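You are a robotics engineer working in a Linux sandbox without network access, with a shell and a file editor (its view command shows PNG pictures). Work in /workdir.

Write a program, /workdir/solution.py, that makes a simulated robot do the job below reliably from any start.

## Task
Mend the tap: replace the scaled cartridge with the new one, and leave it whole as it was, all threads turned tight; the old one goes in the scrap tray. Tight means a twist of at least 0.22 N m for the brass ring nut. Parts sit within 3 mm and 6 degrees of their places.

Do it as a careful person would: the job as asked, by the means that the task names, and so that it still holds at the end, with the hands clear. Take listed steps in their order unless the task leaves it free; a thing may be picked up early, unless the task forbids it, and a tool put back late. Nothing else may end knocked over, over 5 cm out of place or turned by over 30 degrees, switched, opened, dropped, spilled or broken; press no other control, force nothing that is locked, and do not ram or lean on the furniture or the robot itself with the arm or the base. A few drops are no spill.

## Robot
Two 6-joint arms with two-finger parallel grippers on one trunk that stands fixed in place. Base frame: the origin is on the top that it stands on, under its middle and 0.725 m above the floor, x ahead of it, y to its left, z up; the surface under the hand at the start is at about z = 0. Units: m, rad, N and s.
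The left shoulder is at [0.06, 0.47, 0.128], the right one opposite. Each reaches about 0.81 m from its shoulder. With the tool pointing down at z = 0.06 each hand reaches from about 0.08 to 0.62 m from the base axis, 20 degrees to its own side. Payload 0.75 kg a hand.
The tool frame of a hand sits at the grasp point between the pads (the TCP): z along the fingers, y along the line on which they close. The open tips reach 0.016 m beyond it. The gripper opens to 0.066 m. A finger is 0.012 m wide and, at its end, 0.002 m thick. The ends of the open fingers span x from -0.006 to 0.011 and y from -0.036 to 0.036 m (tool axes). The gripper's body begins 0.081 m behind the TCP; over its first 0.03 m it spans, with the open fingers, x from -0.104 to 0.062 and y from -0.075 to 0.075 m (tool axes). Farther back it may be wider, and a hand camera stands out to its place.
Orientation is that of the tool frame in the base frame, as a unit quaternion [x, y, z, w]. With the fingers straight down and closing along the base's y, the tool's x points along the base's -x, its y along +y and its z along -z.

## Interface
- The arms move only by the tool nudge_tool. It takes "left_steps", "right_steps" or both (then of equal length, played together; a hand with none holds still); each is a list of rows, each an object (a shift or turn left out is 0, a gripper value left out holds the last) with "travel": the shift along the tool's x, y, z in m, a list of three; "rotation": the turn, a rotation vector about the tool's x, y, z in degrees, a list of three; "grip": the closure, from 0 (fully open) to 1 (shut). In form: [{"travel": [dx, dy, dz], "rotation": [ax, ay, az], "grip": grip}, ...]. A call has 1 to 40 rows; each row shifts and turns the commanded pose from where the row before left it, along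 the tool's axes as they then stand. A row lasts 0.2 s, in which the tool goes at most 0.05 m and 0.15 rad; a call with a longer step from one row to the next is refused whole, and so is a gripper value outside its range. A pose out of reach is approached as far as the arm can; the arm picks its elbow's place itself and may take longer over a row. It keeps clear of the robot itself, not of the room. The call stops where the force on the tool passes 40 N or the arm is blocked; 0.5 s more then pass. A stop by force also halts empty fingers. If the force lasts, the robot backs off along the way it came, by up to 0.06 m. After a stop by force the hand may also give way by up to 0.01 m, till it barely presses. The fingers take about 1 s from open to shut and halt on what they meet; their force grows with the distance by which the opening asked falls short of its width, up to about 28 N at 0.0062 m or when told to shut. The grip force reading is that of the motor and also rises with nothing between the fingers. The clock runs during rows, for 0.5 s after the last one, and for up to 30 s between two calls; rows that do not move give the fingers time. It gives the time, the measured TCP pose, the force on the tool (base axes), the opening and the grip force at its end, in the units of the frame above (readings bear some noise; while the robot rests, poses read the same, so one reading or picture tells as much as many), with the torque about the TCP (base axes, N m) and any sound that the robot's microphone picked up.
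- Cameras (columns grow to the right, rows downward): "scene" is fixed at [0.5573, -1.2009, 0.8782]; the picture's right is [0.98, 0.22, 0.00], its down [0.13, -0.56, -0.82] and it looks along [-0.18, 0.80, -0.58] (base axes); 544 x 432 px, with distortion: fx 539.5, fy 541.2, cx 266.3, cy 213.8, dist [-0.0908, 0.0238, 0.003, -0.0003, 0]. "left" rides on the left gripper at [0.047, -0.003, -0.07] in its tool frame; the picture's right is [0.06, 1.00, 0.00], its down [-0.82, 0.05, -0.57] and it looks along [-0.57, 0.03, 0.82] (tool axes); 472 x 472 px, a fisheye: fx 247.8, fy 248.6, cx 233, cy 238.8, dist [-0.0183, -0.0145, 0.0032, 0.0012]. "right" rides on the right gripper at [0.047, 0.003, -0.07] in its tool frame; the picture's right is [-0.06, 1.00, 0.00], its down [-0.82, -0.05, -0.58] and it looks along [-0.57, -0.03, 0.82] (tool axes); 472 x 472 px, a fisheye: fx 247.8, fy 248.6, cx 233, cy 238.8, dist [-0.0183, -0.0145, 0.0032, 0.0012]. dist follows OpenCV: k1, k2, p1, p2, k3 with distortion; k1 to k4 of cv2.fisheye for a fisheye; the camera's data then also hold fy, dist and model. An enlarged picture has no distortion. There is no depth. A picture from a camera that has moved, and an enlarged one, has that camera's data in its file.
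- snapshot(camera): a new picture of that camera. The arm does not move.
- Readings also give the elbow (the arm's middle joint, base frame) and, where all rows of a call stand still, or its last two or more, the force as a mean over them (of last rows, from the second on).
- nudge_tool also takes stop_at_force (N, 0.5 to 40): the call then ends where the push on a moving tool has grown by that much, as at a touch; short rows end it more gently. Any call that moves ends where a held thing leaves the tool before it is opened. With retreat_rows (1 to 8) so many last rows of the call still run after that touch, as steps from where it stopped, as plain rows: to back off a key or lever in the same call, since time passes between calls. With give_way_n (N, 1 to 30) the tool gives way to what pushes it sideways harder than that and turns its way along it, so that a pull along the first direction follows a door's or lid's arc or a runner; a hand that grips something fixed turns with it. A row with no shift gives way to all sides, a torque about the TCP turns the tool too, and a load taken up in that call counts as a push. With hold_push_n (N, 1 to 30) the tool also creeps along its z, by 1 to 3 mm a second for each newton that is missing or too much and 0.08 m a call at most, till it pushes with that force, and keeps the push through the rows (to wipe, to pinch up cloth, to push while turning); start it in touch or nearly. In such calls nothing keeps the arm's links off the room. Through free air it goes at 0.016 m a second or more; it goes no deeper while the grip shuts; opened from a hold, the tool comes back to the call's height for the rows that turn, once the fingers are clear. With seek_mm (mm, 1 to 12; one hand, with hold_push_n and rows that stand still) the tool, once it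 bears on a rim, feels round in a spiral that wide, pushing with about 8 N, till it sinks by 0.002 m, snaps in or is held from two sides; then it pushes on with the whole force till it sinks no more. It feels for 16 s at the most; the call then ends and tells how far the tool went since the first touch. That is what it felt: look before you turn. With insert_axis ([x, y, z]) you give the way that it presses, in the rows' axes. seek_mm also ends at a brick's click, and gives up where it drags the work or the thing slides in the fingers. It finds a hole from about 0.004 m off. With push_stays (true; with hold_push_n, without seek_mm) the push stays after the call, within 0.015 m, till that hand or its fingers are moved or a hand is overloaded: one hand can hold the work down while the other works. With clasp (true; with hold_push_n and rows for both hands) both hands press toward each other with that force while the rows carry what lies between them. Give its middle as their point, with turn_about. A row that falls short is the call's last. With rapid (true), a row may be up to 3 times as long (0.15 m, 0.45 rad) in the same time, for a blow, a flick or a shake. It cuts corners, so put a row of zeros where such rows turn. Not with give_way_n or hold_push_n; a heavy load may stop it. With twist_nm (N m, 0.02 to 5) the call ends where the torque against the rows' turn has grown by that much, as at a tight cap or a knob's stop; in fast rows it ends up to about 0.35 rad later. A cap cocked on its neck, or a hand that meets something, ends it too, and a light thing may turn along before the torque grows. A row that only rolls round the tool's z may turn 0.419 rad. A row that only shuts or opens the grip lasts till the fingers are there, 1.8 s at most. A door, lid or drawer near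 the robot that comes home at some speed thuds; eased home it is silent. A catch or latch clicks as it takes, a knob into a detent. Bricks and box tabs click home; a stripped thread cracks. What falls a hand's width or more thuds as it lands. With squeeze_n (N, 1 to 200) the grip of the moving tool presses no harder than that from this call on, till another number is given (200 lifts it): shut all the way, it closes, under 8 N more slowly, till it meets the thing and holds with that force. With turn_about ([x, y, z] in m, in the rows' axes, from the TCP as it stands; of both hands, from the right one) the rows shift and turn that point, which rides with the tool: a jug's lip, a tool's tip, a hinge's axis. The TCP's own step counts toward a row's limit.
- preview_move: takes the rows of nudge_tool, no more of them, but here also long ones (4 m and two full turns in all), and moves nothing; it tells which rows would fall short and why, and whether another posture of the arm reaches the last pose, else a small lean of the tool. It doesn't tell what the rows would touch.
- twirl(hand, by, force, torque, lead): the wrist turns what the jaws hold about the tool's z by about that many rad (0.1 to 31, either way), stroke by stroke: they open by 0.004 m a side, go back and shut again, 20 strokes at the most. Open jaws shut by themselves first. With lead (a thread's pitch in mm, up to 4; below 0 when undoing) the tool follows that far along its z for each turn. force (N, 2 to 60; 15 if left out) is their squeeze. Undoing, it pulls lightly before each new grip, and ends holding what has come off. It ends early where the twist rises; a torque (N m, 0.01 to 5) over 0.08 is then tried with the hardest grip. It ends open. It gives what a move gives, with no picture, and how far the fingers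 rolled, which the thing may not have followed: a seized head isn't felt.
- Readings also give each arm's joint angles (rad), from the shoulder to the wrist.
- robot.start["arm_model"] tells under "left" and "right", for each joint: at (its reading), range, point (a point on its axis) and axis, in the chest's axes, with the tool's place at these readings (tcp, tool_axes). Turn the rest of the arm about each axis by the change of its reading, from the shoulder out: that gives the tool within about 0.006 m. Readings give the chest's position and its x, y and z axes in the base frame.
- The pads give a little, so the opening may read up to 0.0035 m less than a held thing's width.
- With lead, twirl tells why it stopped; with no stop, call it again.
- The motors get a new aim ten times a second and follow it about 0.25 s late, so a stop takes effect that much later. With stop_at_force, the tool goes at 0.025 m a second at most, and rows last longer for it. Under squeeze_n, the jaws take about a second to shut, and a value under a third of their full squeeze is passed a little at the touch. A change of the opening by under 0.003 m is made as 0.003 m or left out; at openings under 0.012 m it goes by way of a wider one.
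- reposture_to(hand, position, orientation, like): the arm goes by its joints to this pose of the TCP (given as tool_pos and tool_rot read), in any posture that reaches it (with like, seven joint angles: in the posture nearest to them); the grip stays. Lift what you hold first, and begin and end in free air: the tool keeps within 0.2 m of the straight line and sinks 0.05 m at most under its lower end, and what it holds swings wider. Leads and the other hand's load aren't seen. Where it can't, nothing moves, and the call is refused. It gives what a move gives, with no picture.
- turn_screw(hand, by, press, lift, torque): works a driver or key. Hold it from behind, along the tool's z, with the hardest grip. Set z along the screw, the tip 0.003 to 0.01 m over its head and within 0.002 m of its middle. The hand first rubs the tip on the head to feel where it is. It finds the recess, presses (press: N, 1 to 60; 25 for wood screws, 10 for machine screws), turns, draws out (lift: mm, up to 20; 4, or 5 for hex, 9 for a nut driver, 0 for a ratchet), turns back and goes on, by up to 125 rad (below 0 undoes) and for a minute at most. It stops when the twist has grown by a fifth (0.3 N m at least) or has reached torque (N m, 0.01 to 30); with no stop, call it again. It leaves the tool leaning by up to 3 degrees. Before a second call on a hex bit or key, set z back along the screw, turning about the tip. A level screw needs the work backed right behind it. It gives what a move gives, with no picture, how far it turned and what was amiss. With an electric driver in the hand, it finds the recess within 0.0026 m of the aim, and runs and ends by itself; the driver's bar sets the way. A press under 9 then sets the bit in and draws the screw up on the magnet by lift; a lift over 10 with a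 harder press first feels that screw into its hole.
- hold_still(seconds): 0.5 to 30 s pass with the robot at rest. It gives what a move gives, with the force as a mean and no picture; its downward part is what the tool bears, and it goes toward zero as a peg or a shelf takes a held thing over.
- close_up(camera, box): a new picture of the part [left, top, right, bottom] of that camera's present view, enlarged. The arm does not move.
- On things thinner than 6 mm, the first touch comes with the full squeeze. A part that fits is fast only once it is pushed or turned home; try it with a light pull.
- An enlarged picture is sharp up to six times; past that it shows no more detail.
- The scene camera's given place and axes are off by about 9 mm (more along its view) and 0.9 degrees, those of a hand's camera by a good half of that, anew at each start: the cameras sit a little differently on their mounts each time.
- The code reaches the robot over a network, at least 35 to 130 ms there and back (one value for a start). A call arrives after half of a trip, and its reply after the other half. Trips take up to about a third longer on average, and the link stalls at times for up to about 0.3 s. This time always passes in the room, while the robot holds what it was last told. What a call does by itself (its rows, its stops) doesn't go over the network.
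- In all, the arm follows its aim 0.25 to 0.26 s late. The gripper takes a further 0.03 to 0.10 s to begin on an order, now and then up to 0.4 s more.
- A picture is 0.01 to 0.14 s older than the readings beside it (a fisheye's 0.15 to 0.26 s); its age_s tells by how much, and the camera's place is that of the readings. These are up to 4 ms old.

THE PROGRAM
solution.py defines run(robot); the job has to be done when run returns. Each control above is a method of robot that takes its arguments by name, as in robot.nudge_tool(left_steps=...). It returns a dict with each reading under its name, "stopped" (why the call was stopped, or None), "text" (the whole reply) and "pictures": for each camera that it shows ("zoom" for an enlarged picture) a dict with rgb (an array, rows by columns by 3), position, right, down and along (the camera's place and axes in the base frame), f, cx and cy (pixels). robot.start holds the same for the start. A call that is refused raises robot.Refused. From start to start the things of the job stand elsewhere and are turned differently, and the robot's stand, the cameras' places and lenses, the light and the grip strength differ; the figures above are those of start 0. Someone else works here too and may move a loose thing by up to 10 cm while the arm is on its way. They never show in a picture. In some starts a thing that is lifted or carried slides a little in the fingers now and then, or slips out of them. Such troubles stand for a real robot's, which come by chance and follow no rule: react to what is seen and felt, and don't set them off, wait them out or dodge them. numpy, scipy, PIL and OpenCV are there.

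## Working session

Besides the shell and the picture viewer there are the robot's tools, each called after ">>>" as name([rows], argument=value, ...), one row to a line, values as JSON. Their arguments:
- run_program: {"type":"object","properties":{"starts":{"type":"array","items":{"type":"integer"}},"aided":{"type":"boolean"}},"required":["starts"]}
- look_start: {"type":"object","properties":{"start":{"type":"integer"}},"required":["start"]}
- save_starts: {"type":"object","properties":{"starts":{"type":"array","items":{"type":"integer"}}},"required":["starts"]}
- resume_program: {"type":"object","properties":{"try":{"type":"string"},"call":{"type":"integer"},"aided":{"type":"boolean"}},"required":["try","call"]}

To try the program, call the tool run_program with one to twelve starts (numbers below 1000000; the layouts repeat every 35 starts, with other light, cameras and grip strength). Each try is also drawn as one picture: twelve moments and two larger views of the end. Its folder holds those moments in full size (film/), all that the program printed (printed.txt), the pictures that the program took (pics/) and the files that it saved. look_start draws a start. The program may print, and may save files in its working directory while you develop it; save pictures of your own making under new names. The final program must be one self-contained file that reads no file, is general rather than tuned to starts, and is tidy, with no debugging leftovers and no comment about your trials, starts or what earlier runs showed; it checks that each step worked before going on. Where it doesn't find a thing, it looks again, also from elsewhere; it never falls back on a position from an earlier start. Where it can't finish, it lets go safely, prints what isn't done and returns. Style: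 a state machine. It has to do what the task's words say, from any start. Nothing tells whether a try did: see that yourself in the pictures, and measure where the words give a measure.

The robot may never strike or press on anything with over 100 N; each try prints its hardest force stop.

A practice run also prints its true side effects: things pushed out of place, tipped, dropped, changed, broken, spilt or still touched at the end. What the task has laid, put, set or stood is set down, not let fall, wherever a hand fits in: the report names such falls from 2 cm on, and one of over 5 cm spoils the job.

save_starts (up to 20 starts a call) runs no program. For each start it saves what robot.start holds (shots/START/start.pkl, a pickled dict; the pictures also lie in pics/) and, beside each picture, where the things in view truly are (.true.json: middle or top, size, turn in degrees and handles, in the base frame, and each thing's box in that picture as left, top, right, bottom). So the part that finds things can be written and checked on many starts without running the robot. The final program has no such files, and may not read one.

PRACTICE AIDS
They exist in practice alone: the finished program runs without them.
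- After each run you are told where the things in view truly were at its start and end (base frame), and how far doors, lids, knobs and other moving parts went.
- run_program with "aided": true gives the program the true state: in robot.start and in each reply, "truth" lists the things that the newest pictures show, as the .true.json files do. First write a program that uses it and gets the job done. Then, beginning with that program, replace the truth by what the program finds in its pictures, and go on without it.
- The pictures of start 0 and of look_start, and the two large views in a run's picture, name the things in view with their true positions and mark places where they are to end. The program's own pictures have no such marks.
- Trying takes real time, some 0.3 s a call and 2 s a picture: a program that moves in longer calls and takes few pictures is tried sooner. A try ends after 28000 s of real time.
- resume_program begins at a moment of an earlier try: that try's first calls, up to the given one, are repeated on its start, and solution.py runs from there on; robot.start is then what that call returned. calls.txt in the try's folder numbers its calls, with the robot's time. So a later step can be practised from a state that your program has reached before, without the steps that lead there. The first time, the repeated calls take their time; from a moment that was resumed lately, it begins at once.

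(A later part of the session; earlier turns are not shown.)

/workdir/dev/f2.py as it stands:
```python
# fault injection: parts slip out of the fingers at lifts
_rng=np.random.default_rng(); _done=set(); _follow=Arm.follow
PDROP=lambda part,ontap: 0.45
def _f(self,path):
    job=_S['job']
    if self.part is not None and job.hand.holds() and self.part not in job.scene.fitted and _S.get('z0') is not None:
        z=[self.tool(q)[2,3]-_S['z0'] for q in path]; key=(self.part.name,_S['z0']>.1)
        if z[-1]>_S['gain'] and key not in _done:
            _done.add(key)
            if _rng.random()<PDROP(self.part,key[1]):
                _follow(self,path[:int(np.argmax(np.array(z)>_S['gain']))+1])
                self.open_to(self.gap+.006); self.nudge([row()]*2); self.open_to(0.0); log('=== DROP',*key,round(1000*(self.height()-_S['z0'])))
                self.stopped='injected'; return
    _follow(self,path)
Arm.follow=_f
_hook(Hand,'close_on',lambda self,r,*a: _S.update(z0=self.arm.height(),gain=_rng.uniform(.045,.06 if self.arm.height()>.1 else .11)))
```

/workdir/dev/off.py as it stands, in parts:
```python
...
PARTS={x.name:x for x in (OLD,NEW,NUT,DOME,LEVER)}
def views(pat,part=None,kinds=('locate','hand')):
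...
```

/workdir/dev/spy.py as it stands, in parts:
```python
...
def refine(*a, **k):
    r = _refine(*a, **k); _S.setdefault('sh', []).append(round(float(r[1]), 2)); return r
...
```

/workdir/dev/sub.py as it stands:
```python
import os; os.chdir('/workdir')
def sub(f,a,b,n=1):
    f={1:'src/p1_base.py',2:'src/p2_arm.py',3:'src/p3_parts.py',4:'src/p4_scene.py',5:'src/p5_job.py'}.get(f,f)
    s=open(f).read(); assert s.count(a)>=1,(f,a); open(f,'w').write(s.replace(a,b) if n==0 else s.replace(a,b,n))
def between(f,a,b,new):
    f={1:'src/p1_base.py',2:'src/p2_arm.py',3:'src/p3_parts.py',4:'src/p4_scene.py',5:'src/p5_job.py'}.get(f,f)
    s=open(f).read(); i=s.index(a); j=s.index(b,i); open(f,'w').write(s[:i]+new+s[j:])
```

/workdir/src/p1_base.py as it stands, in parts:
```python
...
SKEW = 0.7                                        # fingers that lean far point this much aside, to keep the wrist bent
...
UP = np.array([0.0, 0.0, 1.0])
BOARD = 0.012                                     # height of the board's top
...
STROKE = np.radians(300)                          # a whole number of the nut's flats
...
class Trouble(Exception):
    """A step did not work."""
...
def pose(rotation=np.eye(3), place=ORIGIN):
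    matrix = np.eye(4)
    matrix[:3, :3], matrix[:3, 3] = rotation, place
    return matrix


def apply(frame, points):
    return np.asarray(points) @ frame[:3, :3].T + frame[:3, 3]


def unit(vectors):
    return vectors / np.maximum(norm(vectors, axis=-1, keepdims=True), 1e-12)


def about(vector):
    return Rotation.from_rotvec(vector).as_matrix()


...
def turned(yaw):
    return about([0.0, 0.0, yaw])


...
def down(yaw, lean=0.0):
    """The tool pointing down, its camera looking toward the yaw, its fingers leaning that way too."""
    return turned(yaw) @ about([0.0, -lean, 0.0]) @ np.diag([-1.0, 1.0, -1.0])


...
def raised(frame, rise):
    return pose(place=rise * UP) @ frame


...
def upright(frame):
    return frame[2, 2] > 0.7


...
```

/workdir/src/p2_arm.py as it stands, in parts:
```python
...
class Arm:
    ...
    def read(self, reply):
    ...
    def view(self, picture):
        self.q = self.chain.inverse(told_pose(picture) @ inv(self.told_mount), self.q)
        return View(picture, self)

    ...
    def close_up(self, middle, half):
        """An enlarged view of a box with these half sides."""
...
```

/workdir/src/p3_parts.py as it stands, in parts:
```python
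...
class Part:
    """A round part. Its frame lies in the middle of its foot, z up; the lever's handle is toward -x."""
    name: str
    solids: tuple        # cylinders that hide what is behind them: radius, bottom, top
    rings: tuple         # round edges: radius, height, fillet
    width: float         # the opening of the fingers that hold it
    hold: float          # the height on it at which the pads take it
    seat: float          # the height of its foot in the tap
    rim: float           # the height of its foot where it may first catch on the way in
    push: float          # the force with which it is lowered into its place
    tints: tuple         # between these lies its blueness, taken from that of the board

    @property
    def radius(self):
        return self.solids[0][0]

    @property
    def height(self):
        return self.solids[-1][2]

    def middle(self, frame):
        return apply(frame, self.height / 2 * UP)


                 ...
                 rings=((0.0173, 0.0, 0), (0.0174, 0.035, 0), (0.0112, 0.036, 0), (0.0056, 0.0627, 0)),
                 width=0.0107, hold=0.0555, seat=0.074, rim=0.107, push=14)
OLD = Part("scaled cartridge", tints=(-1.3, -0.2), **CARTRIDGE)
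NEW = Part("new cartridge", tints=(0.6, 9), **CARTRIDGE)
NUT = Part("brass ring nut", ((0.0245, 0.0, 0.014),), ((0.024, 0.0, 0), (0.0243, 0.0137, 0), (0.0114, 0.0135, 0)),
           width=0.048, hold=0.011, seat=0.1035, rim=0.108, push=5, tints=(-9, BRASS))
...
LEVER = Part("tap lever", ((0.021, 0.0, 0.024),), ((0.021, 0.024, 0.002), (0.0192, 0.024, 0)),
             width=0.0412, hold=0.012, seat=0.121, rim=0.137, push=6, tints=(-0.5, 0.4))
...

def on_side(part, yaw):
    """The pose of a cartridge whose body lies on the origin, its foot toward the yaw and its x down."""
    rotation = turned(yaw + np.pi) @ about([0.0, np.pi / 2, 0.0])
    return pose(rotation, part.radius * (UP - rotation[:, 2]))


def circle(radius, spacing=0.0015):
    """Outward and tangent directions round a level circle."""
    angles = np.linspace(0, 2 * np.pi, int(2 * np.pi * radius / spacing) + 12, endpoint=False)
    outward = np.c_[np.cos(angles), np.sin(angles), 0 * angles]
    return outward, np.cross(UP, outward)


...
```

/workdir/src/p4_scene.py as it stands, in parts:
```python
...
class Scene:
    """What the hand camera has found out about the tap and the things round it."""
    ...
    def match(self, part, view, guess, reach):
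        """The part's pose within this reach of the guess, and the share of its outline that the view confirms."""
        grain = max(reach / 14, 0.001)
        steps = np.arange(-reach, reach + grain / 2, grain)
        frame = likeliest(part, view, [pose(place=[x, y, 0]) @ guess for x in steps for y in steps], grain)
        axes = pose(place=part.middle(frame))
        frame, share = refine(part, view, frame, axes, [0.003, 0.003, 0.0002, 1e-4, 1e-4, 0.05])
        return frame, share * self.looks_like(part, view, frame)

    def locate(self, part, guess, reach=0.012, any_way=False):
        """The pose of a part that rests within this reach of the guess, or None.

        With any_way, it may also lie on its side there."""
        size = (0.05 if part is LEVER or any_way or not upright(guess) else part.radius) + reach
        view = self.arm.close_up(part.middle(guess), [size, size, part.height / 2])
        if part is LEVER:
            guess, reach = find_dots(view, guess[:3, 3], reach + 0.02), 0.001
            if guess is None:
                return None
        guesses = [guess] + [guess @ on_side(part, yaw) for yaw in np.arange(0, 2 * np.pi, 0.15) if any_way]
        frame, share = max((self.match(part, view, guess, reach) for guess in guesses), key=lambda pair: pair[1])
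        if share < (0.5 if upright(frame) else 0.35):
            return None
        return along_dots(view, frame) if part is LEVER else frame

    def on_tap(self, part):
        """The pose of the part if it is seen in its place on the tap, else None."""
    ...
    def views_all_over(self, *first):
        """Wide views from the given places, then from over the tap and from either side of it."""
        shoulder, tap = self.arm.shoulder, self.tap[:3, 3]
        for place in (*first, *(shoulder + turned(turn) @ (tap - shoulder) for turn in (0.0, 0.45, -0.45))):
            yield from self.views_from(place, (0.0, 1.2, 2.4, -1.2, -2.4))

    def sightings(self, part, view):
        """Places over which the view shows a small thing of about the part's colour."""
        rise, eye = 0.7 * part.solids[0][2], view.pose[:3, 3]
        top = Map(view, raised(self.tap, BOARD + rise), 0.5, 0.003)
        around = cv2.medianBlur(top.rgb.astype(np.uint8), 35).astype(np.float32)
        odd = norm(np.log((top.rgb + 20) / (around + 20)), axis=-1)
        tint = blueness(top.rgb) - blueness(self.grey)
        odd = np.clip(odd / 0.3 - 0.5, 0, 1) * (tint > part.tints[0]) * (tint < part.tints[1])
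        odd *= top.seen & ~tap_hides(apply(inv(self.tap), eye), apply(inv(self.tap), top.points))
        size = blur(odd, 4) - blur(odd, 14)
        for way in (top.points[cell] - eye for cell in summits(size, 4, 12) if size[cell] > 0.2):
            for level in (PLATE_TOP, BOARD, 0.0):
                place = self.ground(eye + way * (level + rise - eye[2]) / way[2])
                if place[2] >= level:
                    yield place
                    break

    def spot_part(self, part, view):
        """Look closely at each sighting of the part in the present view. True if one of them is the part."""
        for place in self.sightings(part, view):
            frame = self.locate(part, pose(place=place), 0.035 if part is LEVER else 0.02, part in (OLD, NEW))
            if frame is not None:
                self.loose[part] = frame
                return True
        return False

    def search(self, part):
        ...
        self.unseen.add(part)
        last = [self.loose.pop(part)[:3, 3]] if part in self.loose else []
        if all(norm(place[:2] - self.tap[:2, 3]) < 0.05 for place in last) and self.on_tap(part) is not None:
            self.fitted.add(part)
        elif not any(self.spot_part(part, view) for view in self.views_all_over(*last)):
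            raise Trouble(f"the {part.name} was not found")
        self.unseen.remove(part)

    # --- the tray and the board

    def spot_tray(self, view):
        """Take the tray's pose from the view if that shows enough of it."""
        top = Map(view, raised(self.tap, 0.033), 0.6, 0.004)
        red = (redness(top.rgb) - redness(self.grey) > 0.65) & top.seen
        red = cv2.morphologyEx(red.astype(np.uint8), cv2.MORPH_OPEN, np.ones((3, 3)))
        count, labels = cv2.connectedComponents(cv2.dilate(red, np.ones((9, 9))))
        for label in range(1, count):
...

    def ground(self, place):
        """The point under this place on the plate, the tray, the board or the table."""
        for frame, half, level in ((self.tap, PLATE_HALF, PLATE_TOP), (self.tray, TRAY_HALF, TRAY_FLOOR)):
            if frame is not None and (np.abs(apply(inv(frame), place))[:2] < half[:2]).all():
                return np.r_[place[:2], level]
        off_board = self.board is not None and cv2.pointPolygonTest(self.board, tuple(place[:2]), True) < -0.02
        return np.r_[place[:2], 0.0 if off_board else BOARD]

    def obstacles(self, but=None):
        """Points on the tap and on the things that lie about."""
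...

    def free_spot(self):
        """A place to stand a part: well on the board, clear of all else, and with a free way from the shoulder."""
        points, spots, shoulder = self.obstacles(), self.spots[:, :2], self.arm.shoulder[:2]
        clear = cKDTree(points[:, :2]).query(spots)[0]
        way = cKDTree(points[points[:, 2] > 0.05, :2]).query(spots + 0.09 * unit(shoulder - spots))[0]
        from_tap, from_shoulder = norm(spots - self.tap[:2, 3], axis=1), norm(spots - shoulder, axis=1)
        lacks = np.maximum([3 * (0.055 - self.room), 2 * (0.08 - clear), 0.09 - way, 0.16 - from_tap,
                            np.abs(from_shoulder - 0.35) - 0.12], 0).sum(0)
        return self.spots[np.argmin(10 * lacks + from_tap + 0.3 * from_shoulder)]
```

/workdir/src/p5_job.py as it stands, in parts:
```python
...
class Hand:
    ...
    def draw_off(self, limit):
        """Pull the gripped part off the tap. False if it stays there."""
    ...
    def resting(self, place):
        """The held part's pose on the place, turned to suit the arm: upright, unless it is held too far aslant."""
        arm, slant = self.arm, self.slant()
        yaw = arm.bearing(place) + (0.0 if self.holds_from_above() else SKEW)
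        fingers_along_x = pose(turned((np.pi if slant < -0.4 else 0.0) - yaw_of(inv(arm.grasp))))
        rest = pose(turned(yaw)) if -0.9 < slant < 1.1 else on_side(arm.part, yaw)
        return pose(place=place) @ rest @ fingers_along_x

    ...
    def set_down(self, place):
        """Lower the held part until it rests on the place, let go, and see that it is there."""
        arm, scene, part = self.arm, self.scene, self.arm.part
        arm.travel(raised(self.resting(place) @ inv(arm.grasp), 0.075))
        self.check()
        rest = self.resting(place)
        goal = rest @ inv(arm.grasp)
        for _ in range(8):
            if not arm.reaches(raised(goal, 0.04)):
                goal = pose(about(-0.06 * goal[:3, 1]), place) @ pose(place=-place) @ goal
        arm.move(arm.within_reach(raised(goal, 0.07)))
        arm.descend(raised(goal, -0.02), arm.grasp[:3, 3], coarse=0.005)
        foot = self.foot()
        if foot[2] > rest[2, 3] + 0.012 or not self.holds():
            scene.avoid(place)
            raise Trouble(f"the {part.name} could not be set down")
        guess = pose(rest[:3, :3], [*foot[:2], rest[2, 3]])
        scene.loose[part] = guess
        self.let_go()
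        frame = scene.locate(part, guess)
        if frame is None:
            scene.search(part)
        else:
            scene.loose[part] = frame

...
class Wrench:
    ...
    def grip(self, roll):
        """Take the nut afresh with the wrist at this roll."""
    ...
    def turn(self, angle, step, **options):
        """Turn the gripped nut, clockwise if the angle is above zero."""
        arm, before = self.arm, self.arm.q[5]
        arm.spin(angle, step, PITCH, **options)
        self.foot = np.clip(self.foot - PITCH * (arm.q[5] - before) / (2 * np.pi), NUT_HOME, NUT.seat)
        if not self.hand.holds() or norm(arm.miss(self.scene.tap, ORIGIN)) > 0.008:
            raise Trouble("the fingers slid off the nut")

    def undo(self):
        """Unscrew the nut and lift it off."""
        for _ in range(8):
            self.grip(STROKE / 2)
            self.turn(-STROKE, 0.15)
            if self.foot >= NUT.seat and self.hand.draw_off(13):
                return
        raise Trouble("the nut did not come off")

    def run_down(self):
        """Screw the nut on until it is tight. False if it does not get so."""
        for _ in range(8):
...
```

View /workdir/pics/a.png

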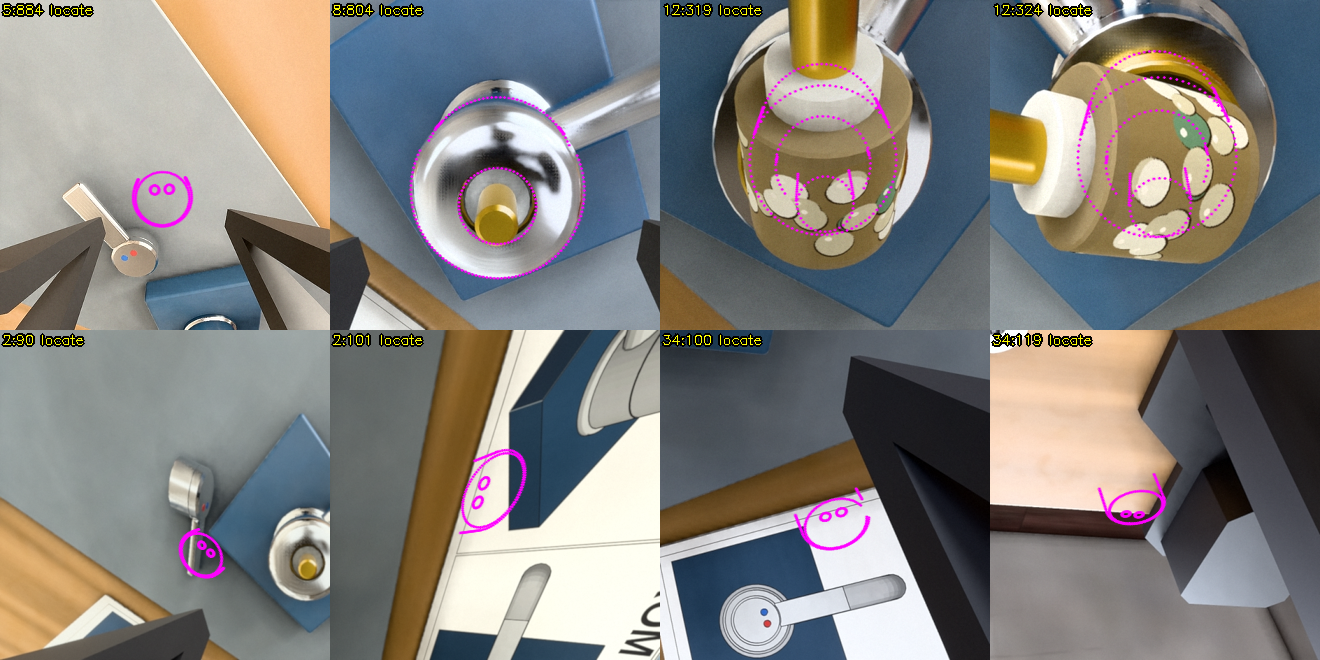

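```bash
cd /workdir && python - <<'E'
exec(open('dev/sub.py').read())
between(3,'def on_side','def circle(','''def toppled(part, yaw, tilt=np.pi / 2):
    """The pose of a cartridge whose body lies on the origin, its foot toward the yaw and its x down."""
    rotation = turned(yaw + np.pi) @ about([0.0, tilt, 0.0])
    return pose(rotation, part.radius * (UP - rotation[:, 2]))


''')
sub(5,'on_side(arm.part, yaw)','toppled(arm.part, yaw)')
sub(1,'return frame[2, 2] > 0.7','return frame[2, 2] > 0.95')
sub(4,'''        axes = pose(place=part.middle(frame))
        frame, share = refine(part, view, frame, axes, [0.003, 0.003, 0.0002, 1e-4, 1e-4, 0.05])
''','''        rise, tilt = (0.0002, 1e-4) if upright(guess) else LOOSE
        frame, share = refine(part, view, frame, pose(place=part.middle(frame)), [0.003, 0.003, rise, tilt, tilt, 0.05])
''')
between(4,'    def locate(self','        view = self.arm.close_up(part.middle(guess), [size','''    def locate(self, part, guess, reach=0.012, tilts=()):
        """The pose of a part that rests within this reach of the guess, or has toppled there by one of the tilts."""
        size = (0.05 if part is LEVER or tilts or not upright(guess) else part.radius) + reach
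''')
sub(4,"[guess @ on_side(part, yaw) for yaw in np.arange(0, 2 * np.pi, 0.15) if any_way]","[guess @ toppled(part, yaw, tilt) for tilt in tilts for yaw in np.arange(0, 2 * np.pi, 0.2)]")
sub(4,'''            frame = self.locate(part, pose(place=place), 0.035 if part is LEVER else 0.02, part in (OLD, NEW))
            if frame is not None:
                self.loose[part] = frame
                return True
        return False
''','''            frame = self.locate(part, pose(place=place), 0.035 if part is LEVER else 0.02, part.tilts[:1])
            if frame is not None:
                self.loose[part] = frame
                return True
        return False
''')
sub(3,'''    tints: tuple         # between these lies its blueness, taken from that of the board
''','''    tints: tuple         # between these lies its blueness, taken from that of the board
    tilts: tuple = ()    # at which it may lie after a fall: on the level, then in the mouth of the tap
''')
sub(3,"seat=0.074, rim=0.107, push=14)","seat=0.074, rim=0.107, push=14, tilts=(np.pi / 2, 1.3, 1.0, 0.7, 0.4))")
E
cat > dev/t15.py <<'E'
exec(open('/workdir/dev/off.py').read()); exec(open('/workdir/src/p4_scene.py').read())
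from multiprocessing import Pool
D=[d for r in ('026*','027_start9','027_start12') for d in views(r,None,('locate',)) if d['true'] and d['true'][2]>30 and 'cart' in d['part'] and norm(PARTS[d['part']].middle(d['G'])[:2]-d['true'][0][:2])<.03]
import collections
cat=lambda d:('mouth' if d['true'][0][2]>.1 else 'rim' if d['true'][2]<85 else 'flat', 'far' if upright(d['G']) else 'near')
C=collections.defaultdict(list)
for d in D: C[cat(d)].append(d)
D=[d for k in C for d in C[k][:24]]
def one(a):
    global LOOSE
    k,LOOSE=a; d=D[k]; part=PARTS[d['part']]
    arm=types.SimpleNamespace(close_up=lambda *a:d['v']); s=Scene(arm); s.grey=d['grey']; s.tap=d['tap']; c=cat(d)
    F=s.locate(part,raised(d['tap'],part.rim),.012,part.tilts) if c[0]=='mouth' else s.locate(part,d['G'],.02,part.tilts[:2]) if c[1]=='far' else s.locate(part,d['G'])
    if F is None: return [np.nan]*4
    e=(part.middle(F)-d['true'][0])*1000
    return norm(e[:2]),e[2],np.degrees(np.arccos(F[2,2]))-d['true'][2],s.match(part,d['v'],F,.001)[1]
for L in ((.0002,1e-4),(.0005,.02),(.001,.04),(.003,.1)):
    R=np.array(Pool(8).map(one,[(k,L) for k in range(len(D))])); print(L)
    for c in C:
        X=R[[cat(d)==c for d in D]]; print('  ',c,len(X),'miss',np.isnan(X[:,0]).sum(),np.nanmean(X,0),np.nanmax(abs(X),0)[:3])
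E
python dev/t15.py 2>/dev/null
```

```text
(0.0002, 0.0001)
   ('flat', 'far') 14 miss 3 [ 1.6   1.04 -2.82  0.57] [ 3.63  4.29 15.52]
   ('flat', 'near') 24 miss 1 [ 1.35 -0.1  -0.    0.6 ] [4.19 0.42 0.  ]
   ('rim', 'far') 24 miss 3 [ 2.51 -4.02  3.66  0.54] [ 3.93  6.49 14.  ]
   ('rim', 'near') 7 miss 6 [ 2.67 -6.41 14.    0.33] [ 2.67  6.41 14.  ]
   ('mouth', 'far') 3 miss 0 [2.48 5.66 1.03 0.63] [ 3.21  6.99 12.48]
(0.0005, 0.02)
   ('flat', 'far') 14 miss 3 [ 1.64  0.18 -1.83  0.64] [ 3.65  4.49 15.13]
   ('flat', 'near') 24 miss 1 [ 1.18 -0.77 -2.18  0.66] [3.98 2.36 3.02]
   ('rim', 'far') 24 miss 3 [ 2.83 -4.29  4.55  0.58] [ 6.88  6.81 15.37]
   ('rim', 'near') 7 miss 6 [ 2.65 -6.46 14.42  0.36] [ 2.65  6.46 14.42]
   ('mouth', 'far') 3 miss 0 [ 1.63  5.56 -4.37  0.75] [2.46 6.25 5.25]
(0.001, 0.04)
   ('flat', 'far') 14 miss 3 [ 1.84 -0.79 -1.68  0.64] [ 4.31  5.1  14.98]
   ('flat', 'near') 24 miss 1 [ 1.2  -1.13 -1.89  0.66] [4.03 3.   2.79]
   ('rim', 'far') 24 miss 1 [ 2.8  -4.23  5.27  0.57] [ 6.81  7.11 15.58]
   ('rim', 'near') 7 miss 6 [ 2.63 -6.38 14.37  0.36] [ 2.63  6.38 14.37]
   ('mouth', 'far') 3 miss 0 [ 1.21  4.12 -3.65  0.76] [2.31 5.63 4.16]
(0.003, 0.1)
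   ('flat', 'far') 14 miss 3 [ 2.22 -2.26 -1.3   0.63] [ 5.24  6.07 15.1 ]
   ('flat', 'near') 24 miss 1 [ 1.32 -1.41 -1.64  0.66] [4.04 3.75 2.68]
   ('rim', 'far') 24 miss 1 [ 2.89 -4.08  4.57  0.57] [ 7.18  7.35 14.94]
   ('rim', 'near') 7 miss 6 [ 2.63 -6.43 14.34  0.35] [ 2.63  6.43 14.34]
   ('mouth', 'far') 3 miss 0 [ 0.92  3.19 -3.3   0.77] [2.18 5.18 3.53]
```

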